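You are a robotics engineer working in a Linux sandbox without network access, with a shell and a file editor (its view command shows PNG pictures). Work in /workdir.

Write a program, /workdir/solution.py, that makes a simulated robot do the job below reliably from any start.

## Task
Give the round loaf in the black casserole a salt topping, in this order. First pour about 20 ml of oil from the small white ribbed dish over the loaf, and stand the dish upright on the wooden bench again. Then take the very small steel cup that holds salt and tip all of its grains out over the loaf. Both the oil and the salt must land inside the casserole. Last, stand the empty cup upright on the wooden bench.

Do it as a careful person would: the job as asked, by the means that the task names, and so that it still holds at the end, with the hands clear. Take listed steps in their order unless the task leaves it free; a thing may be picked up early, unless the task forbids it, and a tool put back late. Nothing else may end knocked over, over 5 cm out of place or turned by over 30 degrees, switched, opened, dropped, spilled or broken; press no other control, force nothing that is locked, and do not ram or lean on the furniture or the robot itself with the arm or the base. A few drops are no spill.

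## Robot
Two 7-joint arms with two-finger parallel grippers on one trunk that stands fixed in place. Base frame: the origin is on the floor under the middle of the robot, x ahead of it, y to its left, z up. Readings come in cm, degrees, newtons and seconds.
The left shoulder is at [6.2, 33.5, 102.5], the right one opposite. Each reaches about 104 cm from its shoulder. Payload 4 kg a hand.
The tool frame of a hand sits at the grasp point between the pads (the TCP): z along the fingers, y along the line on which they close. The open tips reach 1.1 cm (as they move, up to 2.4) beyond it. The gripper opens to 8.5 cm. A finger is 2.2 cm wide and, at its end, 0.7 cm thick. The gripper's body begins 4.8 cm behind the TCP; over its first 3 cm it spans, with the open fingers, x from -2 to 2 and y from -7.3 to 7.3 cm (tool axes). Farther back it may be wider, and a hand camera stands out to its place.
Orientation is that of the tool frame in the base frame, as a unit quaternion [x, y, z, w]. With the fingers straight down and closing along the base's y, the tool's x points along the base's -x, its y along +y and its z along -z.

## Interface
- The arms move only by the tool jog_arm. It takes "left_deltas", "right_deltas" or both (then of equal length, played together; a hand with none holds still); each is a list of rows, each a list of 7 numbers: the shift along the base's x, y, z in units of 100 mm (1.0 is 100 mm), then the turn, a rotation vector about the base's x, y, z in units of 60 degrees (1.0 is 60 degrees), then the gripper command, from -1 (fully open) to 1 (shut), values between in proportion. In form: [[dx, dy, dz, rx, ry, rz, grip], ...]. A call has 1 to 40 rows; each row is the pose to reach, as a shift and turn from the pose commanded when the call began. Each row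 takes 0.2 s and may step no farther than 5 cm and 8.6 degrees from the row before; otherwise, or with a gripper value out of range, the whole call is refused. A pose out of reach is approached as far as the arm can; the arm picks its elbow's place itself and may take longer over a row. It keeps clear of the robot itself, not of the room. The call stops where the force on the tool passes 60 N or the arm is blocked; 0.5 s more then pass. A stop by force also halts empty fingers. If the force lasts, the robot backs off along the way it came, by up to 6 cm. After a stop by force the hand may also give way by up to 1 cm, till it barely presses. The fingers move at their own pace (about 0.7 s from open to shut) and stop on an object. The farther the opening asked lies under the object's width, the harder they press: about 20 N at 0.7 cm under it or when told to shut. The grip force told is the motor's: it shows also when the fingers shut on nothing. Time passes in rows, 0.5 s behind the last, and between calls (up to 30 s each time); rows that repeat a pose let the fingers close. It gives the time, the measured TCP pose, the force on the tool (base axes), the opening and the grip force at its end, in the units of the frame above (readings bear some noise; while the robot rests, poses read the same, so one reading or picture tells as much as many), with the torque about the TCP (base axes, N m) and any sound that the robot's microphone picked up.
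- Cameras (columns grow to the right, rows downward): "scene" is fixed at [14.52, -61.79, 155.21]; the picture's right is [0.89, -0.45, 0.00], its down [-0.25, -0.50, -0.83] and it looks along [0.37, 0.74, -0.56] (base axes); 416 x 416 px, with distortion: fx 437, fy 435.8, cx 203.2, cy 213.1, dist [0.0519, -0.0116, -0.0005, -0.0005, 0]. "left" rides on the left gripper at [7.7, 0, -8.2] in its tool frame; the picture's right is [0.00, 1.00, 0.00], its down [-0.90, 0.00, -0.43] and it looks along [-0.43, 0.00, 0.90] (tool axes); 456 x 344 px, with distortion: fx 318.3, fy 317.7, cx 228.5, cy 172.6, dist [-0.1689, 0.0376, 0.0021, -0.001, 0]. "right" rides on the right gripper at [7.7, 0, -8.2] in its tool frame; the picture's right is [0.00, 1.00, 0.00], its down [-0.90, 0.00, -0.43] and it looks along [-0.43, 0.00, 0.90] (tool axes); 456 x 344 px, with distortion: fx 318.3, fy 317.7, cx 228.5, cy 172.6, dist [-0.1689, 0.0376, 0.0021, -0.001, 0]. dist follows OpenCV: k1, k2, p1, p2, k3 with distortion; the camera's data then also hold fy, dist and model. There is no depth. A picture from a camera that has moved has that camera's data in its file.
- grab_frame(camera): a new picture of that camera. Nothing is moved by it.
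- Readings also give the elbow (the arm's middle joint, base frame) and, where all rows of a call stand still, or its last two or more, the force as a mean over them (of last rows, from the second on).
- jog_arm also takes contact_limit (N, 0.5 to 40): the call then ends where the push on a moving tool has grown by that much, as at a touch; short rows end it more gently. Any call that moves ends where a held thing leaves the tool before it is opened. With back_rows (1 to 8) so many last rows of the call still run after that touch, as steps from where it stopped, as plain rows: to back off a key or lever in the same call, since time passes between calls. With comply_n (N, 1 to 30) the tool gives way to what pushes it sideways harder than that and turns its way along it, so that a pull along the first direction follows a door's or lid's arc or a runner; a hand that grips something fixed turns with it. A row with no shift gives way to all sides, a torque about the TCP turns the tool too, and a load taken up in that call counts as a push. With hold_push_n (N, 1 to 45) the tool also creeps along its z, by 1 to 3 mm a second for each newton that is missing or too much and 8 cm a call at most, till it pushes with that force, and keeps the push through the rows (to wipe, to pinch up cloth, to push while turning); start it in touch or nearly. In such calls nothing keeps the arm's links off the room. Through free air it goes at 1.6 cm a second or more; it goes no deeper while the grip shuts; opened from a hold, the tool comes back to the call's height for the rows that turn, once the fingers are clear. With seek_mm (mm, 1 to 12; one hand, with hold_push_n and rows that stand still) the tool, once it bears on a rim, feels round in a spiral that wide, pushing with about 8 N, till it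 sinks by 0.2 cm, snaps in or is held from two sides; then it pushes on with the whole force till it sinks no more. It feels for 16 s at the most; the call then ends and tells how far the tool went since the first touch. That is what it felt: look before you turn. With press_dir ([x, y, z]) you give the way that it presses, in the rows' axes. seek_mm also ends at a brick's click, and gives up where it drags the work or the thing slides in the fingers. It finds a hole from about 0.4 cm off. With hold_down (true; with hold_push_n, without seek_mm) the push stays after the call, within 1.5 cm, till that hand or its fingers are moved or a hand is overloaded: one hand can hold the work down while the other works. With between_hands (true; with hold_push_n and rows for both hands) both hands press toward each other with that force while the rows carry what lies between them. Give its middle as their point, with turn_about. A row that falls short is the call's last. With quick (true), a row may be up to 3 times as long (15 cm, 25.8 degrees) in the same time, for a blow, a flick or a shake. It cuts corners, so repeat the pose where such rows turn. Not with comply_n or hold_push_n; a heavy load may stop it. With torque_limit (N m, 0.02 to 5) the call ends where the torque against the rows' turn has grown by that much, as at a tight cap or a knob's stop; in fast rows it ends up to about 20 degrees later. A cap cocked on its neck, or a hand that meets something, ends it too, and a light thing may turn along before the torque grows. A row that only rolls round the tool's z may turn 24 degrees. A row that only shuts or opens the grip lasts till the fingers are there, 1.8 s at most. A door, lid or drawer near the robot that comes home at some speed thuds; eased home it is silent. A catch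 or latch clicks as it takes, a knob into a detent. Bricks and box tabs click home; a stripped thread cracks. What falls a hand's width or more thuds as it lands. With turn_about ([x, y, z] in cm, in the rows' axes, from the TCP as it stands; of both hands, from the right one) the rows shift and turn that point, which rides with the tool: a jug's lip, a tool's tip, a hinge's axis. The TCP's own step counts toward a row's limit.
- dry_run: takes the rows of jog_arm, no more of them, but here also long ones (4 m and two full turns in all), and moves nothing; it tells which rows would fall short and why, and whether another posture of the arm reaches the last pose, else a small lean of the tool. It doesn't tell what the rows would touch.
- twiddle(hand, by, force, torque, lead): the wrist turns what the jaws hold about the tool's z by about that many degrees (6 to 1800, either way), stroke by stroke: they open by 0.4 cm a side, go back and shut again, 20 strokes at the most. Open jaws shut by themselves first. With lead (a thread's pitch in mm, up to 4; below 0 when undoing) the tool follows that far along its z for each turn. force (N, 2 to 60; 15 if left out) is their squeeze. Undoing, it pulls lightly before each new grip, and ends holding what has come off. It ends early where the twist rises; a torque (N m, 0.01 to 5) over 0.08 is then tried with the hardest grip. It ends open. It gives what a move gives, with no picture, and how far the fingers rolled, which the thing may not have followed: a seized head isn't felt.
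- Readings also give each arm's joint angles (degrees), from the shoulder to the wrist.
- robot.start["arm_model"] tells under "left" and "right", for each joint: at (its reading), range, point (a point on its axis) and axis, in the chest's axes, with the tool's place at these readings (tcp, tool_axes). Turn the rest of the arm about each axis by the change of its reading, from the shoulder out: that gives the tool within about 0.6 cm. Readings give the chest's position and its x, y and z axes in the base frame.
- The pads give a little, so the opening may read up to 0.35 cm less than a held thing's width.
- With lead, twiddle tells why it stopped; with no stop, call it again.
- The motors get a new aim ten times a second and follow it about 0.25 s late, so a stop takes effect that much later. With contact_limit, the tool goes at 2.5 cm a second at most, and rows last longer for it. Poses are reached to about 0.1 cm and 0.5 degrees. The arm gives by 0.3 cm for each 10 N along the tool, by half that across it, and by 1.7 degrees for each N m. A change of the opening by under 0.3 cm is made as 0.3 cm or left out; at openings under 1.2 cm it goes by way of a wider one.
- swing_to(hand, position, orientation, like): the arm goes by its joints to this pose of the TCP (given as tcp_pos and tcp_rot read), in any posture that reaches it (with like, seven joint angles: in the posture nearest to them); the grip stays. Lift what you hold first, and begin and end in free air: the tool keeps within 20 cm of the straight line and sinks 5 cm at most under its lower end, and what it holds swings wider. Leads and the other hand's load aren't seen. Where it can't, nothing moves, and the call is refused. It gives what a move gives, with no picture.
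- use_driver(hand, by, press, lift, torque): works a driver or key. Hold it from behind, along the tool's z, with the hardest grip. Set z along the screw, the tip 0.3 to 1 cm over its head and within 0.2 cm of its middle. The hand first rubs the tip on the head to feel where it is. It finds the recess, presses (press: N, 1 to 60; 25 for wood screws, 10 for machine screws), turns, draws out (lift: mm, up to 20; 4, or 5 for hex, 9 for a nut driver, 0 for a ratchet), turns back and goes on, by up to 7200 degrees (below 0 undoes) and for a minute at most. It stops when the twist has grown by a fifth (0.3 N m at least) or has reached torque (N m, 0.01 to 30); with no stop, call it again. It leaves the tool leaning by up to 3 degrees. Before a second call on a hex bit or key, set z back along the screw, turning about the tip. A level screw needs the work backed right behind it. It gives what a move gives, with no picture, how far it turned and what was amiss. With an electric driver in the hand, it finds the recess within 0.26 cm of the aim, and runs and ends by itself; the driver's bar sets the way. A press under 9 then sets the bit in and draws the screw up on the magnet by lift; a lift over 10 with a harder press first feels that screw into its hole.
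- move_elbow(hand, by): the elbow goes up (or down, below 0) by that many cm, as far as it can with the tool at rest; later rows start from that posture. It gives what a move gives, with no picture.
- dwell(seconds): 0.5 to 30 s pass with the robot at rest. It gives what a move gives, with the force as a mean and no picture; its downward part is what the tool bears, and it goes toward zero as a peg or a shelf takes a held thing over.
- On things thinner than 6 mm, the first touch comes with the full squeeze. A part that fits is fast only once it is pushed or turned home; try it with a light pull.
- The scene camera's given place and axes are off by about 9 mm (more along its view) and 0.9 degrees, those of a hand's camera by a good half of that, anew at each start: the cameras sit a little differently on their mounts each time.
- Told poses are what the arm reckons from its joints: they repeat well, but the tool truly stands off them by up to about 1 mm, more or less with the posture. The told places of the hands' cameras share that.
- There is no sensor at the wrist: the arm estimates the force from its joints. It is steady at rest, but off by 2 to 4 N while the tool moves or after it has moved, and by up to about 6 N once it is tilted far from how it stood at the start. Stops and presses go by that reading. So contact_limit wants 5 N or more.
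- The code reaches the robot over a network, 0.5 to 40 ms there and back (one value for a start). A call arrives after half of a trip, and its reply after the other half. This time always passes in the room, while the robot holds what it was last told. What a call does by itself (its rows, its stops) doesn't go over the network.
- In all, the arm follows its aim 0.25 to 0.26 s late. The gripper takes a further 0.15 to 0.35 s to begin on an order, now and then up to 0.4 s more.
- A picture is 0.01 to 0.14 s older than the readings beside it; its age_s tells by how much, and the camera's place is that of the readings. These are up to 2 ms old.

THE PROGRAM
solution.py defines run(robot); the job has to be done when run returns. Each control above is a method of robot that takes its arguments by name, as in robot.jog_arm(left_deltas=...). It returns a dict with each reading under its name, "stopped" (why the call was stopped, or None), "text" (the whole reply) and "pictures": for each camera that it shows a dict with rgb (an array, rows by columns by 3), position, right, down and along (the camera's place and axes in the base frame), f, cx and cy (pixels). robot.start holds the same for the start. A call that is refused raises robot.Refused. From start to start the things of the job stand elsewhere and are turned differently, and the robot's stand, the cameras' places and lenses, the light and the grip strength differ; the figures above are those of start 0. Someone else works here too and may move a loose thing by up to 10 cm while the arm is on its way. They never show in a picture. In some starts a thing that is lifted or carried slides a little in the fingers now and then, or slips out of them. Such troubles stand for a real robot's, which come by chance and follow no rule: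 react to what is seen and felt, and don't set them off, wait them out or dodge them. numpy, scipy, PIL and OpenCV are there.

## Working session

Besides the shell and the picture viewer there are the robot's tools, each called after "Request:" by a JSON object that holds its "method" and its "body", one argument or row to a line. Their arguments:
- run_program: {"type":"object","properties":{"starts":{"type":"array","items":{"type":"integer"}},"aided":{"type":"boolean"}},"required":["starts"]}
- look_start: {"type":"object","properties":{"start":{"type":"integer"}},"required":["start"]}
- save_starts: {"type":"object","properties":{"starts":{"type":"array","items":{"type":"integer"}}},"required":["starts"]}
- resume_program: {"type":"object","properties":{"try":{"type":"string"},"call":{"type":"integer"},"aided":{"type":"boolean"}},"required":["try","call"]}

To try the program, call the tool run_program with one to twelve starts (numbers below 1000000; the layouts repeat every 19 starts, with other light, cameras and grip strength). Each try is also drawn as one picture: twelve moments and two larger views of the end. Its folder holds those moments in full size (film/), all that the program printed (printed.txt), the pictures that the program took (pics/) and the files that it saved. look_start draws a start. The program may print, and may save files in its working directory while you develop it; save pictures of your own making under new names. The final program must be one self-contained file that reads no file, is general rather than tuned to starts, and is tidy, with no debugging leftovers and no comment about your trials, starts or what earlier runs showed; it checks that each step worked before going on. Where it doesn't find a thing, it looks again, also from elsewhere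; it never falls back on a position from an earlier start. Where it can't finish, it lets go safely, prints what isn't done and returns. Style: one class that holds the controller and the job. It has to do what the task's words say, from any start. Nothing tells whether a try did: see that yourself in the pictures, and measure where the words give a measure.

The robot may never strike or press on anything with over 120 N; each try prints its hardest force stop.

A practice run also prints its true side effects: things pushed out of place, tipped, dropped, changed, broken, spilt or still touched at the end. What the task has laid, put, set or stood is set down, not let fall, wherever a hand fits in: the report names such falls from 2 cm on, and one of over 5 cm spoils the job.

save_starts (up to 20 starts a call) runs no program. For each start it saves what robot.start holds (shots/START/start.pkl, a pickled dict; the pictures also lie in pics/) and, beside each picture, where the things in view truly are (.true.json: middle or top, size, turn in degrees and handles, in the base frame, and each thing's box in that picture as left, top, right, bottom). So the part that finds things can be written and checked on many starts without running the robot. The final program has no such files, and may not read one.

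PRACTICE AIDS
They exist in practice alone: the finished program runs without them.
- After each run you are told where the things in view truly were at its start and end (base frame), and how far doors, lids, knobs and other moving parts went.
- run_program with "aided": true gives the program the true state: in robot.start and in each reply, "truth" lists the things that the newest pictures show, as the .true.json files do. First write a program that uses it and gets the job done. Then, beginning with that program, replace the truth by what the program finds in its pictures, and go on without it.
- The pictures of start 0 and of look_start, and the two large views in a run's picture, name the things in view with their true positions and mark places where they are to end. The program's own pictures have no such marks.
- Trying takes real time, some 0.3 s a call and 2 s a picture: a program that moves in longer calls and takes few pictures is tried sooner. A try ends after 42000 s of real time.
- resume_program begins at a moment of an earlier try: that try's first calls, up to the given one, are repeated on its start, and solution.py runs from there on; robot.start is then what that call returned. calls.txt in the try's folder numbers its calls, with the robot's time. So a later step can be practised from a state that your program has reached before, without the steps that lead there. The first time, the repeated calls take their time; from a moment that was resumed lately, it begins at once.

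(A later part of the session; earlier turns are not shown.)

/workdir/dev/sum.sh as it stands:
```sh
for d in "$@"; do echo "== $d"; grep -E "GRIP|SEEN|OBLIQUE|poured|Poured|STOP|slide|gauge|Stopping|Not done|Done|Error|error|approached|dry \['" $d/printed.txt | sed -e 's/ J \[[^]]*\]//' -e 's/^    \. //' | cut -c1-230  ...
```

Request:
{"method": "run_program", "body": {
  "starts": [0,14,7,10,12,6],
  "aided": true
}}

```text
start 0: the program ran to its end; ended at 221 s after 116 calls; force stops 0; side effects: none; picture: runs/010_start0/film.png
truly, at the start (base frame, cm): oil dish middle [51.4, -25.1, 89.3], turned -65.0 degrees; casserole middle [57.0, 2.0, 92.6], turned 0.0 degrees; steel measuring cup middle [49.9, 26.3, 88.5], turned -107.0 degrees; jar lid middle [50.4, 37.0, 102.7], turned -90.0 degrees; cream mug middle [61.0, 35.4, 102.5], turned 100.0 degrees; wide starter jar middle [50.4, 37.0, 95.2], turned -90.0 degrees; sourdough loaf middle [56.9, 2.0, 91.0]; small ribbed bowl lid middle [63.6, 31.9, 96.9], turned -90.0 degrees
truly, at the end (base frame, cm): oil dish middle [51.7, -25.2, 89.3], turned -64.0 degrees; casserole middle [57.0, 2.0, 92.6], turned 0.0 degrees; steel measuring cup middle [50.5, 26.3, 88.5], turned -101.0 degrees; jar lid middle [50.4, 37.0, 102.7], turned -90.0 degrees; wide starter jar middle [50.4, 37.0, 95.2], turned -90.0 degrees; cream mug middle [61.0, 35.4, 102.5], turned 100.0 degrees; salt jar lid middle [56.7, -52.0, 94.7], turned -90.0 degrees; small ribbed bowl lid middle [63.6, 31.9, 96.9], turned -90.0 degrees; salt jar middle [56.7, -52.0, 91.1], turned -90.0 degrees; recipe sign middle [76.6, -37.7, 104.0], turned -90.0 degrees; small ribbed bowl middle [63.6, 31.9, 92.2], turned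 -90.0 degrees
5  0.14  0.56] tilt 67 | est mid [-1.16  0.    1.28] tilt 69.6   
98 t=179.4 l n=2 [58.24, 1.75, 103.93] w 5.2 J [ 12  29 -36  80  31  54 144] TRUE mid [-0.57  0.2   0.52] tilt 64 | est mid [-1.16  0.    1.28] tilt 67.0   
99 t=183.3 l n=17 [58.21, 1.63, 103.96] w 5.15 J [ 24  26 -16  80  18  52  64] TRUE mid [-0.64  0.15  0.54] tilt 41 | est mid [-1.16  0.    1.28] tilt 47.1   
100 t=187.2 l n=17 [58.41, 1.64, 103.97] w 5.15 J [ 36  25   4  80   5  50 -15] TRUE mid [-0.53  0.15  0.49] tilt 15 | est mid [-1.16  0.    1.28] tilt 17.1   
101 t=188.5 l n=4 [58.37, 1.68, 104.01] w 5.15 J [ 46  18  13 101  17  20 -29] TRUE mid [-0.51  0.09  0.5 ] tilt 8 | est mid [-1.16  0.    1.28] tilt 0.4   
102 t=190.4 l n=7 [58.28, 1.69, 112.86] w 5.15 J [ 43  14   9  90  13  36 -23] TRUE mid [-0.54  0.11  0.53] tilt 8 | est mid [-1.16  0.    1.28] tilt 0.4   
103 t=196.3 l n=27 [49.9, 26.4, 112.85] w 5.15 J [  55   26   35   75   26   92 -102] TRUE mid [-0.54  0.22  0.52] tilt 7 | est mid [-1.16  0.    1.28] tilt 0.4   
104 t=198.6 l n=9 [49.89, 26.32, 101.42] w 5.09 J [  55   32   34   89   24   76 -112] TRUE mid [-0.53  0.33  0.49] tilt 12 | est mid [-1.16  0.    1.28] tilt 0.1   
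105 t=200.1 l n=5 [49.85, 26.35, 95.39] w 5.09 J [  54   37   33   94   23   68 -116] TRUE mid [-0.59  0.37  0.53] tilt 12 | est mid [-1.16  0.    1.28] tilt 0.1   
106 t=204.6 l n=20 [49.87, 26.33, 90.44] w 5.09 J [  54   41   32   98   22   61 -120] TRUE mid [-0.55  0.34  0.5 ] tilt 13 | est mid [-1.16  0.    1.28] tilt 0.3   
107 t=206.3 l n=6 [49.88, 26.34, 89.58] w 5.09 J [  54   42   32   97   22   61 -120] TRUE mid [-0.58  0.34  0.52] tilt 12 | est mid [-1.16  0.    1.28] tilt 0.1   
108 t=208.3 l n=3 [49.87, 26.34, 89.58] w 6.72 J [  54   42   32   97   22   61 -120]    
109 t=209.2 l n=2 [49.84, 26.36, 90.19] w 6.72 J [  54   41   32   98   22   61 -120]    
110 t=210.7 l n=5 [49.89, 26.36, 95.41] w 6.72 J [  54   37   33   94   22   68 -116]    
111 t=212.2 l n=5 [49.9, 26.36, 101.47] w 6.72 J [  55   32   34   89   24   76 -112]    
112 t=214.5 l n=9 [49.78, 26.35, 112.86] w 6.72 J [  56   26   35   76   26   91 -103]    
113 t=218.2 l n=16 [46.38, 26.31, 112.69] w 6.72 J [ 52  -7  34 102  14  59 -22]    
114 PIC p24 ['look_down', 'search']
    . cup 0.98 1.0
The salt is tipped out; the cup stands on the bench.
115 t=219.2 l n=2 [46.36, 26.33, 114.95] w 6.72 J [ 52  -7  33  98  13  64 -22]    
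116 t=221.5 l n=9 [32.98, 42.09, 122.99] w 6.72 J [ 49 -27  36  90  20  93  -9]    
Done.

start 14: the program ran to its end; ended at 235 s after 128 calls; force stops 0; side effects: none; picture: runs/010_start14/film.png
truly, at the start (base frame, cm): oil dish middle [60.6, -29.9, 89.3], turned 116.0 degrees; casserole middle [62.0, 2.0, 92.6], turned 0.0 degrees; timber bench top [68.0, -60.0, 87.0], turned -90.0 degrees; steel measuring cup middle [61.4, 19.3, 88.5], turned 22.0 degrees; jar lid middle [55.4, 37.0, 102.7], turned -90.0 degrees; wide starter jar middle [55.4, 37.0, 95.2], turned -90.0 degrees; cream mug middle [66.0, 35.4, 102.5], turned 100.0 degrees; sourdough loaf middle [61.9, 2.0, 91.0]
truly, at the end (base frame, cm): oil dish middle [60.6, -30.2, 89.3], turned 117.0 degrees; casserole middle [62.0, 2.0, 92.6], turned 0.0 degrees; timber bench top [68.0, -60.0, 87.0], turned -90.0 degrees; steel measuring cup middle [61.4, 19.3, 88.5], turned 21.0 degrees; jar lid middle [55.4, 37.0, 102.7], turned -90.0 degrees; wide starter jar middle [55.4, 37.0, 95.2], turned -90.0 degrees; cream mug middle [66.1, 35.3, 102.5], turned 100.0 degrees; salt jar lid middle [61.7, -52.0, 94.7], turned -90.0 degrees; small sieve middle [55.7, -76.6, 106.5], turned -149.0 degrees; salt jar middle [61.7, -52.0, 91.1], turned -90.0 degrees
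truly, parts that move: thermometer box flap turns from 0 (shut) to 170 (open) degrees: -0 at the start, -0 to -0 on the way, -0 at the end
, 1.41, 103.73] w 5.21 J [ 23  31 -14  74  17  50 157] TRUE mid [-0.73 -0.03  0.52] tilt 69 | est mid [-1.02  0.    1.13] tilt 69.5   
110 t=196.1 l n=2 [63.29, 1.29, 103.77] w 5.21 J [ 23  32 -14  70  16  55 157] TRUE mid [-0.79  0.01  0.56] tilt 67 | est mid [-1.02  0.    1.13] tilt 67.0   
111 t=200.0 l n=17 [63.2, 1.4, 103.73] w 5.21 J [34 31  4 71  3 53 78] TRUE mid [-0.7   0.06  0.55] tilt 47 | est mid [-1.02  0.    1.13] tilt 47.5   
112 t=203.9 l n=17 [63.17, 1.4, 103.72] w 5.21 J [ 45  32  26  72 -13  54  -1] TRUE mid [-0.78  0.06  0.54] tilt 17 | est mid [-1.02  0.    1.13] tilt 16.9   
113 t=205.3 l n=4 [63.21, 1.41, 103.77] w 5.21 J [ 54  25  30  94 -14  23   0] TRUE mid [-0.82 -0.01  0.57] tilt 0 | est mid [-1.02  0.    1.13] tilt 0.1   
114 t=207.2 l n=7 [63.18, 1.42, 112.58] w 5.21 J [ 56  21  34  83 -10  38  -3] TRUE mid [-0.73 -0.01  0.53] tilt 0 | est mid [-1.02  0.    1.13] tilt 0.2   
115 t=210.4 l n=13 [61.58, 19.18, 112.71] w 5.21 J [ 23  10  22  95 -34  41  46] TRUE mid [-0.77 -0.02  0.53] tilt 0 | est mid [-1.02  0.    1.13] tilt 0.2   
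116 t=212.7 l n=9 [61.58, 19.26, 101.33] w 5.21 J [ 16  17  14 110 -58  26  73] TRUE mid [-0.76  0.06  0.57] tilt 0 | est mid [-1.02  0.    1.13] tilt 0.2   
117 t=214.2 l n=5 [61.48, 19.16, 95.41] w 5.21 J [  8  23   4 114 -80  18  98] TRUE mid [-0.74  0.06  0.56] tilt 0 | est mid [-1.02  0.    1.13] tilt 0.2   
118 t=218.8 l n=20 [61.57, 19.18, 90.46] w 5.21 J [   7   28    3  117 -104   18  123] TRUE mid [-0.79 -0.02  0.58] tilt 0 | est mid [-1.02  0.    1.13] tilt 0.5   
119 t=220.5 l n=6 [61.56, 19.21, 89.47] w 5.21 J [   9   30    6  118 -111   20  130] TRUE mid [-0.79  0.01  0.6 ] tilt 0 | est mid [-1.02  0.    1.13] tilt 0.4   
120 t=222.1 l n=3 [61.58, 19.2, 89.27] w 6.67 J [   9   30    6  118 -112   21  131]    
121 t=223.0 l n=2 [61.45, 19.28, 90.46] w 6.67 J [   8   28    4  118 -107   19  126]    
122 t=224.5 l n=5 [61.65, 19.2, 95.34] w 6.67 J [  7  23   3 114 -78  18  96]    
123 t=226.1 l n=5 [61.5, 19.1, 101.48] w 6.67 J [ 15  17  13 109 -56  25  71]    
124 t=228.4 l n=9 [61.55, 19.26, 112.67] w 6.67 J [ 22  10  21  95 -33  41  46]    
125 t=230.4 l n=7 [57.99, 19.27, 112.45] w 6.67 J [51 16 44 83 -7 61 -9]    
126 PIC p27 ['look_down', 'search']
    . cup 0.87 1.0
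The salt is tipped out; the cup stands on the bench.
127 t=231.4 l n=2 [57.98, 19.25, 114.94] w 6.67 J [51 15 44 79 -7 65 -9]    
128 t=234.6 l n=13 [33.03, 42.0, 122.96] w 6.67 J [ 49 -28  35  90  20  92 -10]    
Done.

start 7: the program ran to its end; ended at 234 s after 128 calls; force stops 0; side effects: none; picture: runs/010_start7/film.png
truly, at the start (base frame, cm): oil dish middle [66.5, -24.2, 89.3], turned 135.0 degrees; casserole middle [62.0, 12.0, 92.6], turned 0.0 degrees; timber bench top [68.0, -50.0, 87.0], turned -90.0 degrees; steel measuring cup middle [55.7, 31.8, 88.5], turned 111.0 degrees; jar lid middle [55.4, 47.0, 102.7], turned -90.0 degrees
truly, at the end (base frame, cm): oil dish middle [66.3, -24.3, 89.3], turned 133.0 degrees; casserole middle [62.0, 12.0, 92.6], turned 0.0 degrees; timber bench top [68.0, -50.0, 87.0], turned -90.0 degrees; steel measuring cup middle [55.7, 31.9, 88.5], turned 111.0 degrees; jar lid middle [55.4, 47.0, 102.7], turned -90.0 degrees; wide starter jar middle [55.4, 47.0, 95.2], turned -90.0 degrees; small sieve middle [55.7, -66.6, 106.5], turned -149.0 degrees; cream mug middle [66.0, 45.4, 102.5], turned 100.0 degrees; salt jar lid middle [61.7, -42.0, 94.7], turned -90.0 degrees; salt jar middle [61.7, -42.0, 91.1], turned -90.0 degrees; small ribbed bowl lid middle [68.6, 41.9, 96.9], turned -90.0 degrees; flour tub lid middle [62.6, -69.2, 104.7], turned -95.0 degrees; red box lid middle [67.5, -66.9, 109.5], turned -95.0 degrees
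t']
109 t=195.6 l n=9 [63.59, 11.35, 104.13] w 5.25 J [ -2  28 -36  82  26  48 158] TRUE mid [-0.64  0.02  0.6 ] tilt 70 | est mid [-0.75  0.    0.83] tilt 69.7   
110 t=196.6 l n=2 [63.65, 11.33, 104.02] w 5.25 J [ -1  30 -36  79  25  52 159] TRUE mid [-0.66  0.05  0.66] tilt 67 | est mid [-0.75  0.    0.83] tilt 67.1   
111 t=200.5 l n=17 [63.48, 11.78, 104.04] w 5.25 J [ 10  26 -16  80  11  50  82] TRUE mid [-0.63  0.07  0.67] tilt 47 | est mid [-0.75  0.    0.83] tilt 47.3   
112 t=204.4 l n=17 [63.04, 11.48, 104.06] w 5.25 J [24 25  4 81 -2 49  1] TRUE mid [-0.6  -0.03  0.67] tilt 17 | est mid [-0.75  0.    0.83] tilt 17.0   
113 t=205.8 l n=4 [63.15, 11.49, 104.04] w 5.25 J [ 23  18   3 102  -3  18   2] TRUE mid [-0.67  0.    0.66] tilt 0 | est mid [-0.75  0.    0.83] tilt 0.3   
114 t=207.7 l n=7 [63.19, 11.56, 112.99] w 5.25 J [24 13  4 90 -2 34  1] TRUE mid [-0.74 -0.01  0.67] tilt 0 | est mid [-0.75  0.    0.83] tilt 0.2   
115 t=211.2 l n=15 [55.83, 31.69, 112.91] w 5.25 J [ 24  -1  15 107  23  36 -33] TRUE mid [-0.63 -0.01  0.66] tilt 0 | est mid [-0.75  0.    0.83] tilt 0.1   
116 t=213.6 l n=9 [55.78, 31.73, 101.4] w 5.25 J [ 27   7  19 122  44  15 -58] TRUE mid [-0.65 -0.08  0.62] tilt 0 | est mid [-0.75  0.    0.83] tilt 0.1   
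117 t=215.1 l n=5 [55.9, 31.85, 95.47] w 5.25 J [ 48  18  48 129  56  -3 -72] TRUE mid [-0.71 -0.07  0.66] tilt 0 | est mid [-0.75  0.    0.83] tilt 0.1   
118 t=219.6 l n=20 [55.8, 31.76, 90.47] w 5.25 J [ 52  31  59 133  48 -20 -70] TRUE mid [-0.72 -0.06  0.66] tilt 0 | est mid [-0.75  0.    0.83] tilt 0.1   
119 t=221.3 l n=6 [55.82, 31.86, 89.47] w 5.25 J [ 52  34  59 133  46 -22 -68] TRUE mid [-0.66 -0.04  0.71] tilt 0 | est mid [-0.75  0.    0.83] tilt 0.1   
120 t=222.9 l n=3 [55.78, 31.75, 89.38] w 6.73 J [ 52  34  59 134  46 -23 -68]    
121 t=223.8 l n=2 [55.88, 31.8, 90.38] w 6.73 J [ 52  31  58 133  47 -20 -69]    
122 t=225.3 l n=5 [55.81, 31.79, 95.52] w 6.73 J [ 48  18  48 129  54  -3 -72]    
123 t=226.9 l n=5 [55.78, 31.77, 101.38] w 6.73 J [ 28   7  21 122  43  14 -56]    
124 t=229.2 l n=9 [55.81, 31.72, 113.0] w 6.73 J [ 24  -1  15 107  23  36 -33]    
125 t=230.7 l n=5 [52.34, 31.77, 112.69] w 6.73 J [20  2 20 94 -1 58 -1]    
126 PIC p27 ['look_down', 'search']
    . cup 0.93 1.0
The salt is tipped out; the cup stands on the bench.
127 t=231.8 l n=2 [52.29, 31.83, 115.02] w 6.73 J [20  2 19 91  0 62 -1]    
128 t=234.1 l n=9 [32.97, 41.92, 123.0] w 6.73 J [ 15 -19  24  89   4  89  10]    
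Done.

start 10: the program ran to its end; ended at 246 s after 133 calls; force stops 0; side effects: none; picture: runs/010_start10/film.png
truly, at the start (base frame, cm): oil dish middle [42.7, -10.2, 89.3], turned 78.0 degrees; casserole middle [52.0, 12.0, 92.6], turned 0.0 degrees; timber bench top [58.0, -50.0, 87.0], turned -90.0 degrees; steel measuring cup middle [38.6, 30.7, 88.5], turned -95.0 degrees; jar lid middle [45.4, 47.0, 102.7], turned -90.0 degrees; sourdough loaf middle [51.9, 12.0, 91.0]; cream mug middle [56.0, 45.4, 102.5], turned 100.0 degrees; process poster board middle [74.7, 5.6, 123.0], turned -90.0 degrees; wide starter jar middle [45.4, 47.0, 95.2], turned -90.0 degrees; recipe sign middle [71.6, -27.7, 104.0], turned -90.0 degrees; small ribbed bowl lid middle [58.6, 41.9, 96.9], turned -90.0 degrees
truly, at the end (base frame, cm): oil dish middle [42.7, -10.4, 89.3], turned 79.0 degrees; casserole middle [52.0, 12.0, 92.6], turned 0.0 degrees; timber bench top [58.0, -50.0, 87.0], turned -90.0 degrees; steel measuring cup middle [38.6, 30.6, 88.5], turned -91.0 degrees; jar lid middle [45.4, 47.0, 102.7], turned -90.0 degrees; cream mug middle [56.0, 45.4, 102.5], turned 100.0 degrees; small sieve middle [45.7, -66.6, 106.5], turned -149.0 degrees; wide starter jar middle [45.4, 47.0, 95.2], turned -90.0 degrees; salt jar lid middle [51.7, -42.0, 94.7], turned -90.0 degrees; small ribbed bowl lid middle [58.6, 41.9, 96.9], turned -90.0 degrees; salt jar middle [51.7, -42.0, 91.1], turned -90.0 degrees; flour tub lid middle [52.6, -69.2, 104.7], turned -95.0 degrees; small ribbed bowl middle [58.6, 41.9, 92.2], turned -90.0 degrees; recipe sign middle [71.6, -27.7, 104.0], turned -90.0 degrees; flour tub middle [52.6, -69.2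, 95.9], turned -95.0 degrees
 TRUE mid [-0.69 -0.19  0.54] tilt 69 | est mid [-0.69  0.    0.76] tilt 69.4   
115 t=207.6 l n=2 [54.01, 12.26, 104.03] w 5.33 J [  2  20 -40  94  35  55 124] TRUE mid [-0.61 -0.19  0.54] tilt 67 | est mid [-0.69  0.    0.76] tilt 67.2   
116 t=211.6 l n=17 [53.58, 12.59, 104.1] w 5.28 J [ 13  16 -23  96  26  50  42] TRUE mid [-0.41  0.01  0.55] tilt 47 | est mid [-0.69  0.    0.76] tilt 47.6   
117 t=215.5 l n=17 [53.24, 12.21, 104.06] w 5.28 J [ 26  15  -6  96  19  49 -42] TRUE mid [-0.63  0.21  0.54] tilt 16 | est mid [-0.69  0.    0.76] tilt 16.9   
118 t=216.8 l n=4 [53.48, 12.3, 104.02] w 5.28 J [ 45  10   9 112  46  31 -71] TRUE mid [-0.6   0.2   0.56] tilt 1 | est mid [-0.69  0.    0.76] tilt 0.3   
119 t=218.8 l n=7 [53.47, 12.26, 112.94] w 5.25 J [ 42   5   6 101  34  44 -55] TRUE mid [-0.62  0.16  0.44] tilt 1 | est mid [-0.69  0.    0.76] tilt 0.3   
120 t=222.7 l n=17 [38.59, 30.89, 112.91] w 5.25 J [ 42 -10   0 115  44  74 -95] TRUE mid [-0.68  0.09  0.47] tilt 1 | est mid [-0.69  0.    0.76] tilt 0.0   
121 t=225.0 l n=9 [38.6, 30.91, 101.39] w 5.25 J [  40   -2   -2  132   52   57 -115] TRUE mid [-0.75  0.1   0.52] tilt 1 | est mid [-0.69  0.    0.76] tilt 0.2   
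122 t=226.5 l n=5 [38.72, 30.95, 95.35] w 5.25 J [  40    7   -2  139   63   48 -131] TRUE mid [-0.7   0.18  0.52] tilt 1 | est mid [-0.69  0.    0.76] tilt 0.2   
123 t=231.1 l n=20 [38.58, 30.92, 90.46] w 5.25 J [  44   16    3  144   75   42 -149] TRUE mid [-0.73  0.11  0.51] tilt 1 | est mid [-0.69  0.    0.76] tilt 0.2   
124 t=232.8 l n=6 [38.62, 30.89, 89.46] w 5.25 J [  45   19    3  144   78   42 -154] TRUE mid [-0.68  0.13  0.54] tilt 1 | est mid [-0.69  0.    0.76] tilt 0.3   
125 t=234.9 l n=3 [38.62, 30.88, 89.46] w 6.72 J [  45   19    3  144   78   42 -154]    
126 t=235.9 l n=2 [38.62, 30.93, 90.16] w 6.72 J [  44   17    3  143   75   42 -150]    
127 t=237.4 l n=5 [38.51, 30.92, 95.4] w 6.72 J [  43    6    1  139   62   48 -131]    
128 t=238.9 l n=5 [38.72, 30.93, 101.32] w 6.72 J [  43   -2    0  131   52   57 -114]    
129 t=241.2 l n=9 [38.58, 30.87, 112.99] w 6.72 J [ 42 -10   0 115  44  75 -94]    
130 t=243.5 l n=9 [35.1, 30.9, 112.76] w 6.72 J [ 58 -27  26 114  26  70 -36]    
131 PIC p29 ['look_down', 'search']
    . cup 0.99 1.0
The salt is tipped out; the cup stands on the bench.
132 t=244.5 l n=2 [35.09, 30.91, 114.95] w 6.72 J [ 57 -27  25 110  25  74 -35]    
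133 t=246.3 l n=6 [33.0, 42.05, 123.04] w 6.72 J [ 59 -31  36  90  26  96 -17]    
Done.

start 12: the program ran to its end; ended at 231 s after 122 calls; force stops 0; side effects: none; picture: runs/010_start12/film.png
truly, at the start (base frame, cm): oil dish middle [57.7, -32.5, 89.3], turned -161.0 degrees; casserole middle [52.0, 7.0, 92.6], turned 0.0 degrees; timber bench top [58.0, -55.0, 87.0], turned -90.0 degrees; steel measuring cup middle [44.0, 30.1, 88.5], turned 78.0 degrees; jar lid middle [45.4, 42.0, 102.7], turned -90.0 degrees; cream mug middle [56.0, 40.4, 102.5], turned 100.0 degrees; sourdough loaf middle [51.9, 7.0, 91.0]; wide starter jar middle [45.4, 42.0, 95.2], turned -90.0 degrees; small ribbed bowl lid middle [58.6, 36.9, 96.9], turned -90.0 degrees; process poster board middle [74.7, 0.6, 123.0], turned -90.0 degrees; recipe sign middle [71.6, -32.7, 104.0], turned -90.0 degrees; small ribbed bowl middle [58.6, 36.9, 92.2], turned -90.0 degrees
truly, at the end (base frame, cm): oil dish middle [57.6, -32.4, 89.3], turned -161.0 degrees; casserole middle [52.0, 7.0, 92.6], turned 0.0 degrees; timber bench top [58.0, -55.0, 87.0], turned -90.0 degrees; steel measuring cup middle [44.0, 30.1, 88.5], turned 79.0 degrees; jar lid middle [45.4, 42.0, 102.7], turned -90.0 degrees; cream mug middle [56.0, 40.4, 102.5], turned 100.0 degrees; wide starter jar middle [45.4, 42.0, 95.2], turned -90.0 degrees; salt jar lid middle [51.7, -47.0, 94.7], turned -90.0 degrees; small sieve middle [45.7, -71.6, 106.5], turned -149.0 degrees; small ribbed bowl lid middle [58.6, 36.9, 96.9], turned -90.0 degrees; salt jar middle [51.7, -47.0, 91.1], turned -90.0 degrees; small ribbed bowl middle [58.6, 36.9, 92.2], turned -90.0 degrees; red box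 lid middle [57.5, -71.9, 109.5], turned -95.0 degrees; recipe sign middle [71.6, -32.7, 104.0], turned -90.0 degrees; flour tub lid middle [52.6, -74.2, 104.7], turned -95.0 degrees; small bran box middle [57.5, -71.9, 107.4], turned -95.0 degrees
] TRUE mid [-0.61 -0.08  0.65] tilt 70 | est mid [-0.69  0.    0.76] tilt 69.6   
104 t=191.5 l n=2 [53.79, 6.51, 104.12] w 5.24 J [ -8  28 -61  92  43  56 134] TRUE mid [-0.65 -0.04  0.66] tilt 67 | est mid [-0.69  0.    0.76] tilt 67.1   
105 t=195.4 l n=17 [53.58, 6.92, 104.24] w 5.24 J [  2  21 -40  92  28  50  57] TRUE mid [-0.63 -0.08  0.62] tilt 47 | est mid [-0.69  0.    0.76] tilt 47.0   
106 t=199.4 l n=17 [53.21, 6.61, 104.16] w 5.24 J [ 17  17 -20  93  17  47 -24] TRUE mid [-0.66  0.02  0.64] tilt 17 | est mid [-0.69  0.    0.76] tilt 16.9   
107 t=200.7 l n=4 [53.33, 6.68, 104.22] w 5.24 J [ 26  10 -10 112  37  21 -46] TRUE mid [-0.64 -0.    0.66] tilt 1 | est mid [-0.69  0.    0.76] tilt 0.3   
108 t=202.7 l n=7 [53.29, 6.67, 113.03] w 5.24 J [ 20   6 -16 100  21  36 -29] TRUE mid [-0.62 -0.03  0.69] tilt 1 | est mid [-0.69  0.    0.76] tilt 0.3   
109 t=206.8 l n=18 [35.45, 25.24, 113.1] w 5.24 J [ 22 -14 -27 116  37  71 -89] TRUE mid [-0.65  0.01  0.62] tilt 1 | est mid [-0.69  0.    0.76] tilt 0.3   
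110 t=209.1 l n=9 [35.45, 25.13, 101.39] w 5.24 J [  21   -3  -34  132   49   58 -115] TRUE mid [-0.64  0.    0.62] tilt 1 | est mid [-0.69  0.    0.76] tilt 0.2   
111 t=211.2 l n=8 [41.18, 28.5, 94.19] w 5.24 J [  16   10  -27  139   75   46 -135] TRUE mid [-0.58  0.01  0.67] tilt 0 | est mid [-0.69  0.    0.76] tilt 0.3   
112 t=215.8 l n=20 [44.08, 30.17, 90.47] w 5.24 J [  14   19  -23  140   90   44 -146] TRUE mid [-0.66  0.02  0.58] tilt 1 | est mid [-0.69  0.    0.76] tilt 0.3   
113 t=217.5 l n=6 [44.07, 30.18, 89.44] w 5.24 J [  15   22  -23  141   94   46 -151] TRUE mid [-0.64  0.04  0.55] tilt 0 | est mid [-0.69  0.    0.76] tilt 0.4   
114 t=219.0 l n=3 [44.07, 30.19, 89.25] w 6.73 J [  15   22  -23  141   94   46 -152]    
115 t=219.9 l n=2 [44.05, 30.22, 90.49] w 6.73 J [  14   19  -23  141   91   44 -147]    
116 t=221.5 l n=5 [41.09, 28.39, 94.09] w 6.73 J [  17   11  -27  139   74   47 -135]    
117 t=223.6 l n=8 [35.45, 25.25, 101.46] w 6.73 J [  22   -4  -33  132   49   58 -115]    
118 t=225.9 l n=9 [35.51, 25.21, 113.12] w 6.73 J [ 21 -13 -27 115  38  71 -89]    
119 t=228.1 l n=8 [40.53, 30.13, 112.93] w 6.73 J [ 44 -16  26 109  16  63 -22]    
120 PIC p27 ['look_down', 'search']
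    . cup 0.93 1.0
The salt is tipped out; the cup stands on the bench.
121 t=229.1 l n=2 [40.5, 30.14, 114.91] w 6.73 J [ 44 -17  25 105  16  66 -22]    
122 t=231.0 l n=7 [32.98, 41.98, 122.98] w 6.73 J [ 43 -26  34  90  17  91  -6]    
Done.

start 6: the program ran to its end; ended at 133 s after 81 calls; force stops 0; side effects: none; picture: runs/010_start6/film.png
truly, at the start (base frame, cm): oil dish middle [53.7, -16.2, 89.3], turned 116.0 degrees; casserole middle [52.0, 7.0, 92.6], turned 0.0 degrees; steel measuring cup middle [42.7, 31.0, 88.5], turned -136.0 degrees; jar lid middle [45.4, 42.0, 102.7], turned -90.0 degrees; sourdough loaf middle [51.9, 7.0, 91.0]; cream mug middle [56.0, 40.4, 102.5], turned 100.0 degrees; process poster board middle [74.7, 0.6, 123.0], turned -90.0 degrees; wide starter jar middle [45.4, 42.0, 95.2], turned -90.0 degrees; small ribbed bowl lid middle [58.6, 36.9, 96.9], turned -90.0 degrees; small ribbed bowl middle [58.6, 36.9, 92.2], turned -90.0 degrees
truly, at the end (base frame, cm): oil dish middle [53.6, -16.5, 89.3], turned 118.0 degrees; casserole middle [52.0, 7.0, 92.6], turned 0.0 degrees; steel measuring cup middle [42.7, 31.0, 88.5], turned -136.0 degrees; recipe sign middle [71.6, -32.7, 104.0], turned -90.0 degrees; jar lid middle [45.4, 42.0, 102.7], turned -90.0 degrees; process poster board middle [74.7, 0.6, 123.0], turned -90.0 degrees; cream mug middle [56.0, 40.4, 102.5], turned 100.0 degrees; wide starter jar middle [45.4, 42.0, 95.2], turned -90.0 degrees; salt jar lid middle [51.7, -47.0, 94.7], turned -90.0 degrees; salt jar middle [51.7, -47.0, 91.1], turned -90.0 degrees; sourdough loaf middle [51.9, 7.0, 91.0]; small ribbed bowl lid middle [58.6, 36.9, 96.9], turned -90.0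 degrees; small ribbed bowl middle [58.6, 36.9, 92.2], turned -90.0 degrees
 tilt 0.1   
60 PIC p13 ['refit_dish', 'sits_well']
    . held dish 0.63 0.52
    . slide -0.29
61 t=100.6 r n=11 [54.14, -20.44, 112.88] w 0.73 J [15  7  1 89 -1 59  1] TRUE mid [-0.61 -3.84  2.46] tilt 2 | est mid [-0.49 -3.98  3.07] tilt 14.1   
62 dry []
63 t=105.5 r n=22 [46.08, 9.64, 112.87] w 0.73 J [ 40  22  -9  68   2  68 -31] TRUE mid [-0.59 -3.85  2.52] tilt 13 | est mid [-0.49 -3.98  3.07] tilt 0.2   
64 PIC p14 ['refit_dish', 'sits_well']
    . held dish 0.42 0.22
    . slide 0.08
65 PIC p15 ['check_pot', 'pour_from_dish']
    . pot 0.66 0.66
66 dry []
67 t=108.5 r n=11 [54.67, -2.65, 112.89] w 0.73 J [20 14 -9 85 -8 49 -8] TRUE mid [-0.54 -3.85  2.51] tilt 14 | est mid [-0.9  -4.16  3.45] tilt 0.2   
68 t=110.6 r n=8 [54.62, -2.62, 103.41] w 0.73 J [ 21  17  -8  98 -12  33  -3] TRUE mid [-0.58 -3.92  2.55] tilt 14 | est mid [-0.9  -4.16  3.45] tilt 0.3   
69 PIC p16 ['refit_dish', 'sits_well']
    . held dish 1.0 0.93
    . slide -0.03
    . gauge 1.0 0.98 0.08 59.36
Stopping: row 1 steps farther than a row can; nothing moved
70 t=112.9 r n=8 [54.56, -2.57, 112.92] w 0.73 J [ 22  13  -6  85 -10  49  -7] TRUE mid [-0.64 -3.88  2.52] tilt 14 | est mid [-0.54 -3.97  2.57] tilt 14.2   
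71 t=116.0 r n=13 [54.09, -20.42, 112.81] w 0.73 J [14  7  0 89  0 59  1] TRUE mid [-0.59 -3.82  2.49] tilt 2 | est mid [-0.54 -3.97  2.57] tilt 2.4   
72 t=117.9 r n=7 [53.99, -20.37, 103.83] w 0.73 J [ 14  10  -1 102   0  42   1] TRUE mid [-0.6  -3.87  2.51] tilt 2 | est mid [-0.54 -3.97  2.57] tilt 2.4   
73 t=119.4 r n=5 [54.05, -20.51, 97.76] w 0.73 J [ 13  14  -1 109   0  31   2] TRUE mid [-0.64 -3.82  2.52] tilt 2 | est mid [-0.54 -3.97  2.57] tilt 2.5   
74 t=124.0 r n=20 [54.1, -20.4, 92.76] w 0.73 J [ 14  19  -1 114   0  22   1] TRUE mid [-0.6  -3.89  2.55] tilt 2 | est mid [-0.54 -3.97  2.57] tilt 2.2   
75 t=125.7 r n=6 [54.02, -20.45, 91.87] w 0.73 J [ 12  20  -2 115  -1  20   2] TRUE mid [-0.5  -3.9   2.53] tilt 1 | est mid [-0.54 -3.97  2.57] tilt 2.1   
76 t=127.6 r n=3 [54.0, -20.44, 91.88] w 3.37 J [ 13  20  -2 115  -1  20   2]    
77 t=128.5 r n=2 [54.15, -20.43, 92.6] w 3.37 J [ 15  19   1 114   1  21  -1]    
78 t=130.0 r n=5 [53.98, -20.37, 97.71] w 3.37 J [ 14  14   0 109   0  32   1]    
79 t=131.5 r n=5 [54.03, -20.49, 103.78] w 3.37 J [ 14  10   0 102   0  42   1]    
80 t=133.4 r n=7 [54.1, -20.44, 112.88] w 3.37 J [14  7  0 89  0 59  1]    
Not done: pour the oil; stand the dish on the bench; tip out the salt; stand the cup on the bench
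```

```bash
cd /workdir; sh dev/sum.sh runs/010_*; grep -E "TRUE|PIC" runs/010_start0/printed.txt | sed -e 's/ J \[[^]]*\]//' | cut -c1-130 | sed -n '22,62p'
```

```text
== runs/010_start0
OBLIQUE [63.8]
GRIP the oil dish [ 51.63 -25.05  91.68] az 15 lean 25 side -1 exit [0. 0. 1.] room 10.32 best 12.47 pot [56.64  1.93 97.97] [-1.    0.05  0.  ]
SEEN the oil dish [ 51.46 -25.07  91.67] 65.2 force 0.1
slide 0.0; slide 0.26; slide 0.31; gauge 1.0 0.86 0.12 63.93; gauge 1.0 0.83 4.61 42.31; 
44 t=84.2 r n=6 [51.92, -29.2, 92.43] w 0.67 TRUE mid [-0.56 -3.95  2.87] tilt 4 | est mid [-0.47 -3.94  3.08] tilt 7.8 STOP stopped in row 5 (right hand): the force on the tool changed by as much as was asked; the commanded pose 
Poured 24.5 ml of oil; the dish stands on the bench.
OBLIQUE [42.6]
GRIP the salt cup [50.06 26.44 90.02] az 80 lean 42 side  exit [0. 0. 1.] room 1.53 best 1.53 pot [57.2   2.12 97.97] [-1.    0.05  0.  ]
SEEN the salt cup [49.85 26.35 89.95] 0 force 0.0
77 PIC p17 ['cup_slide', 'sits_well']
cup slide 0.1; 
82 PIC p18 ['cup_slide', 'sits_well']
cup slide 0.7; 
Done.
== runs/010_start10
OBLIQUE [61.3, 61.1]
GRIP the oil dish [ 42.75 -10.36  91.55] az 15 lean 25 side -1 exit [0. 0. 1.] room 11.5 best 11.5 pot [51.77 12.08 98.04] [-1.    0.05  0.  ]
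SEEN the oil dish [ 42.8  -10.23  91.55] 65.9 force 0.1
slide -0.01; slide 0.02; slide 0.12; gauge 1.0 0.84 0.15 62.49; gauge 1.0 0.87 0.66 45.01; gauge 1.0 0.91 0.74 45.3; poured 37.91 17.48; gauge 1.0 0.91 0.81 42.55; gauge 1.0 0.84 1.21 42.24; poured 38.92 19.94; 
Poured 21.0 ml of oil; the dish stands on the bench.
OBLIQUE [41.0, 40.6]
GRIP the salt cup [38.67 30.86 89.93] az 40 lean 42 side  exit [0. 0. 1.] room 3.79 best 6.8 pot [52.08 11.89 98.04] [-1.    0.05  0.  ]
SEEN the salt cup [38.62 30.91 89.9 ] 0 force 0.0
94 PIC p22 ['cup_slide', 'sits_well']
cup slide -0.0; 
99 PIC p23 ['cup_slide', 'sits_well']
cup slide -0.0; 
Done.
== runs/010_start12
OBLIQUE [None]
GRIP the oil dish [ 57.98 -32.57  91.57] az 30 lean 25 side 1 exit [0. 0. 1.] room 2.94 best 2.94 pot [51.67  7.07 98.18] [-0.99  0.1   0.  ]
SEEN the oil dish [ 57.79 -32.45  91.67] 72.0 force 0.1
slide 0.13; slide 0.3; slide 0.23; gauge 1.0 1.0 0.03 70.69; gauge 1.0 1.0 0.53 47.51; gauge 1.0 1.0 0.57 47.66; poured 35.46 23.19; 
Poured 23.5 ml of oil; the dish stands on the bench.
OBLIQUE [47.9]
GRIP the salt cup [44.16 30.15 90.  ] az 30 lean 42 side  exit [-0.58 -0.33  0.74] room 2.95 best 3.08 pot [52.26  7.07 98.18] [-0.99  0.1   0.  ]
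SEEN the salt cup [44.04 30.16 89.96] 0 force 0.0
83 PIC p20 ['cup_slide', 'sits_well']
cup slide 0.2; 
88 PIC p21 ['cup_slide', 'sits_well']
cup slide -0.0; 
Done.
== runs/010_start14
OBLIQUE [57.3, 57.9]
GRIP the oil dish [ 60.78 -29.95  91.66] az 15 lean 25 side -1 exit [0. 0. 1.] room 4.92 best 10.63 pot [61.83  2.01 97.74] [-0.99  0.16  0.  ]
SEEN the oil dish [ 60.63 -29.93  91.64] 58.8 force 0.2
slide 0.14; slide 0.12; slide 0.12; gauge 1.0 0.72 0.01 58.4; gauge 1.0 0.8 0.18 39.54; gauge 1.0 0.8 0.28 39.7; poured 41.17 18.87; 
51 t=97.6 r n=6 [61.09, -34.13, 92.08] w 0.73 TRUE mid [-0.66 -3.9   2.69] tilt 1 | est mid [-0.62 -3.9   2.72] tilt 2.7 STOP stopped in row 6 (right hand): the force on the tool changed by as much as was asked; the commanded pose
Poured 19.3 ml of oil; the dish stands on the bench.
OBLIQUE [40.5, 40.8]
GRIP the salt cup [61.49 19.15 89.86] az -30 lean 42 side  exit [0. 0. 1.] room 0.39 best 0.47 pot [62.13  2.08 97.74] [-0.99  0.16  0.  ]
SEEN the salt cup [61.53 19.22 89.93] 0 force 0.1
89 PIC p20 ['cup_slide', 'sits_well']
cup slide 0.3; 
94 PIC p21 ['cup_slide', 'sits_well']
cup slide 0.5; 
Done.
== runs/010_start6
OBLIQUE []
GRIP the oil dish [ 53.75 -16.06  91.62] az 15 lean 25 side -1 exit [0. 0. 1.] room 2.79 best 7.12 pot [51.75  7.08 97.98] [-1.    0.05  0.  ]
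SEEN the oil dish [ 53.69 -16.07  91.61] 57.7 force 0.0
slide -0.15; slide -1.91; slide -1.91; gauge 0.48 0.34 0.82 78.59; 
GRIP the oil dish [ 53.7  -16.24  91.62] az 15 lean 25 side -1 exit [0. 0. 1.] room 2.85 best 7.25 pot [51.97  7.2  97.98] [-1.    0.05  0.  ]
SEEN the oil dish [ 53.63 -16.25  91.62] 57.9 force 0.0
slide -0.29; slide 0.08; slide -0.03; gauge 1.0 0.98 0.08 59.36; 
Stopping: row 1 steps farther than a row can; nothing moved
Not done: pour the oil; stand the dish on the bench; tip out the salt; stand the cup on the bench
== runs/010_start7
OBLIQUE [81.5, 80.8]
GRIP the oil dish [ 66.39 -24.39  91.54] az 15 lean 25 side 1 exit [0. 0. 1.] room 3.59 best 4.71 pot [61.8  11.93 98.05] [-0.99  0.16  0.  ]
SEEN the oil dish [ 66.47 -24.36  91.56] 84.0 force 0.0
slide 0.43; slide 0.57; slide 0.53; gauge 0.88 0.95 0.07 84.14; gauge 0.84 0.98 0.49 54.02; gauge 0.82 0.96 0.48 53.78; poured 31.3 30.12; 
Poured 30.7 ml of oil; the dish stands on the bench.
OBLIQUE [51.7, 51.1]
GRIP the salt cup [55.77 31.74 90.01] az 10 lean 42 side  exit [0. 0. 1.] room 2.6 best 3.26 pot [62.04 11.86 98.05] [-0.99  0.16  0.  ]
SEEN the salt cup [55.81 31.76 89.96] 0 force 0.0
89 PIC p20 ['cup_slide', 'sits_well']
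cup slide 0.2; 
94 PIC p21 ['cup_slide', 'sits_well']
cup slide 0.1; 
Done.
41 t=76.6 r n=7 [51.83, -29.26, 103.76] w 0.67 TRUE mid [-0.49 -3.95  3.26] tilt 11 | est mid [-0.47 -3.94  3.08] tilt 7.8   
42 t=78.1 r n=5 [51.87, -29.25, 97.74] w 0.67 TRUE mid [-0.52 -3.95  3.23] tilt 11 | est mid [-0.47 -3.94  3.08] tilt 7.8   
43 t=82.6 r n=20 [51.91, -29.28, 92.94] w 0.67 TRUE mid [-0.44 -3.96  3.16] tilt 10 | est mid [-0.47 -3.94  3.08] tilt 8.2   
44 t=84.2 r n=6 [51.92, -29.2, 92.43] w 0.67 TRUE mid [-0.56 -3.95  2.87] tilt 4 | est mid [-0.47 -3.94  3.08] tilt 7.8 STOP stopp
47 PIC p11 ['do_oil', 'oil']
53 PIC p12 ['look_down', 'search']
57 PIC p13 ['oblique', 'oil']
63 PIC p14 ['look_down', 'search']
69 PIC p15 ['close_in', 'close_in']
72 PIC p16 ['close_in', 'close_in']
74 t=133.7 l n=3 [49.84, 26.29, 89.4] w 5.31 TRUE mid [-0.59  0.06  0.68] tilt 0 | est mid [-0.69  0.    0.76] tilt 0.2   
75 t=134.8 l n=3 [49.82, 26.36, 90.49] w 5.28 TRUE mid [-0.57 -0.03  0.68] tilt 1 | est mid [-0.69  0.    0.76] tilt 0.2   
76 t=137.3 l n=10 [49.9, 26.37, 95.36] w 5.28 TRUE mid [-0.56 -0.01  0.66] tilt 1 | est mid [-0.69  0.    0.76] tilt 0.2   
77 PIC p17 ['cup_slide', 'sits_well']
78 t=138.8 l n=5 [49.81, 26.4, 101.44] w 5.28 TRUE mid [-0.56 -0.01  0.63] tilt 1 | est mid [-0.75  0.    0.83] tilt 0.4   
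79 t=141.1 l n=9 [49.84, 26.29, 112.87] w 5.25 TRUE mid [-0.64  0.07  0.59] tilt 3 | est mid [-0.75  0.    0.83] tilt 0.2   
81 t=147.0 l n=27 [54.66, 3.07, 112.88] w 5.25 TRUE mid [-0.64 -0.    0.61] tilt 3 | est mid [-0.75  0.    0.83] tilt 0.4   
82 PIC p18 ['cup_slide', 'sits_well']
83 PIC p19 ['check_pot', 'tip_out_cup']
85 t=149.2 l n=8 [58.32, 1.73, 103.96] w 5.25 TRUE mid [-0.72  0.07  0.65] tilt 3 | est mid [-1.16  0.    1.28] tilt 0.4   
86 t=151.0 l n=6 [58.41, 1.58, 103.94] w 5.25 TRUE mid [-0.66 -0.01  0.62] tilt 15 | est mid [-1.16  0.    1.28] tilt 17.1   
87 t=156.5 l n=25 [58.33, 1.64, 104.04] w 5.25 TRUE mid [-0.69 -0.01  0.59] tilt 44 | est mid [-1.16  0.    1.28] tilt 47.3   
88 t=162.0 l n=25 [58.14, 1.68, 103.93] w 5.25 TRUE mid [-0.78  0.13  0.62] tilt 64 | est mid [-1.16  0.    1.28] tilt 67.0   
89 t=166.7 l n=20 [58.22, 1.8, 106.37] w 5.25 TRUE mid [-0.68  0.06  0.61] tilt 109 | est mid [-1.16  0.    1.28] tilt 112.0   
90 PIC p20 ['tip_out_cup', 'do_salt']
91 t=170.6 l n=17 [58.26, 1.64, 111.83] w 5.2 TRUE mid [-0.57  0.18  0.54] tilt 142 | est mid [-1.16  0.    1.28] tilt 145.3   
92 PIC p21 ['tip_out_cup', 'do_salt']
93 t=173.1 l n=10 [58.26, 1.76, 111.84] w 5.2 TRUE mid [-0.56  0.17  0.54] tilt 141 | est mid [-1.16  0.    1.28] tilt 144.9   
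94 PIC p22 ['tip_out_cup', 'do_salt']
95 t=175.1 l n=7 [58.16, 1.76, 106.85] w 5.2 TRUE mid [-0.65  0.17  0.55] tilt 111 | est mid [-1.16  0.    1.28] tilt 114.7   
96 PIC p23 ['tip_out_cup', 'do_salt']
97 t=178.5 l n=9 [58.26, 1.63, 104.0] w 5.2 TRUE mid [-0.65  0.14  0.56] tilt 67 | est mid [-1.16  0.    1.28] tilt 69.6   
98 t=179.4 l n=2 [58.24, 1.75, 103.93] w 5.2 TRUE mid [-0.57  0.2   0.52] tilt 64 | est mid [-1.16  0.    1.28] tilt 67.0   
99 t=183.3 l n=17 [58.21, 1.63, 103.96] w 5.15 TRUE mid [-0.64  0.15  0.54] tilt 41 | est mid [-1.16  0.    1.28] tilt 47.1   
100 t=187.2 l n=17 [58.41, 1.64, 103.97] w 5.15 TRUE mid [-0.53  0.15  0.49] tilt 15 | est mid [-1.16  0.    1.28] tilt 17.1   
101 t=188.5 l n=4 [58.37, 1.68, 104.01] w 5.15 TRUE mid [-0.51  0.09  0.5 ] tilt 8 | est mid [-1.16  0.    1.28] tilt 0.4   
102 t=190.4 l n=7 [58.28, 1.69, 112.86] w 5.15 TRUE mid [-0.54  0.11  0.53] tilt 8 | est mid [-1.16  0.    1.28] tilt 0.4   
103 t=196.3 l n=27 [49.9, 26.4, 112.85] w 5.15 TRUE mid [-0.54  0.22  0.52] tilt 7 | est mid [-1.16  0.    1.28] tilt 0.4   
104 t=198.6 l n=9 [49.89, 26.32, 101.42] w 5.09 TRUE mid [-0.53  0.33  0.49] tilt 12 | est mid [-1.16  0.    1.28] tilt 0.1   
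105 t=200.1 l n=5 [49.85, 26.35, 95.39] w 5.09 TRUE mid [-0.59  0.37  0.53] tilt 12 | est mid [-1.16  0.    1.28] tilt 0.1   
106 t=204.6 l n=20 [49.87, 26.33, 90.44] w 5.09 TRUE mid [-0.55  0.34  0.5 ] tilt 13 | est mid [-1.16  0.    1.28] tilt 0.3   
```

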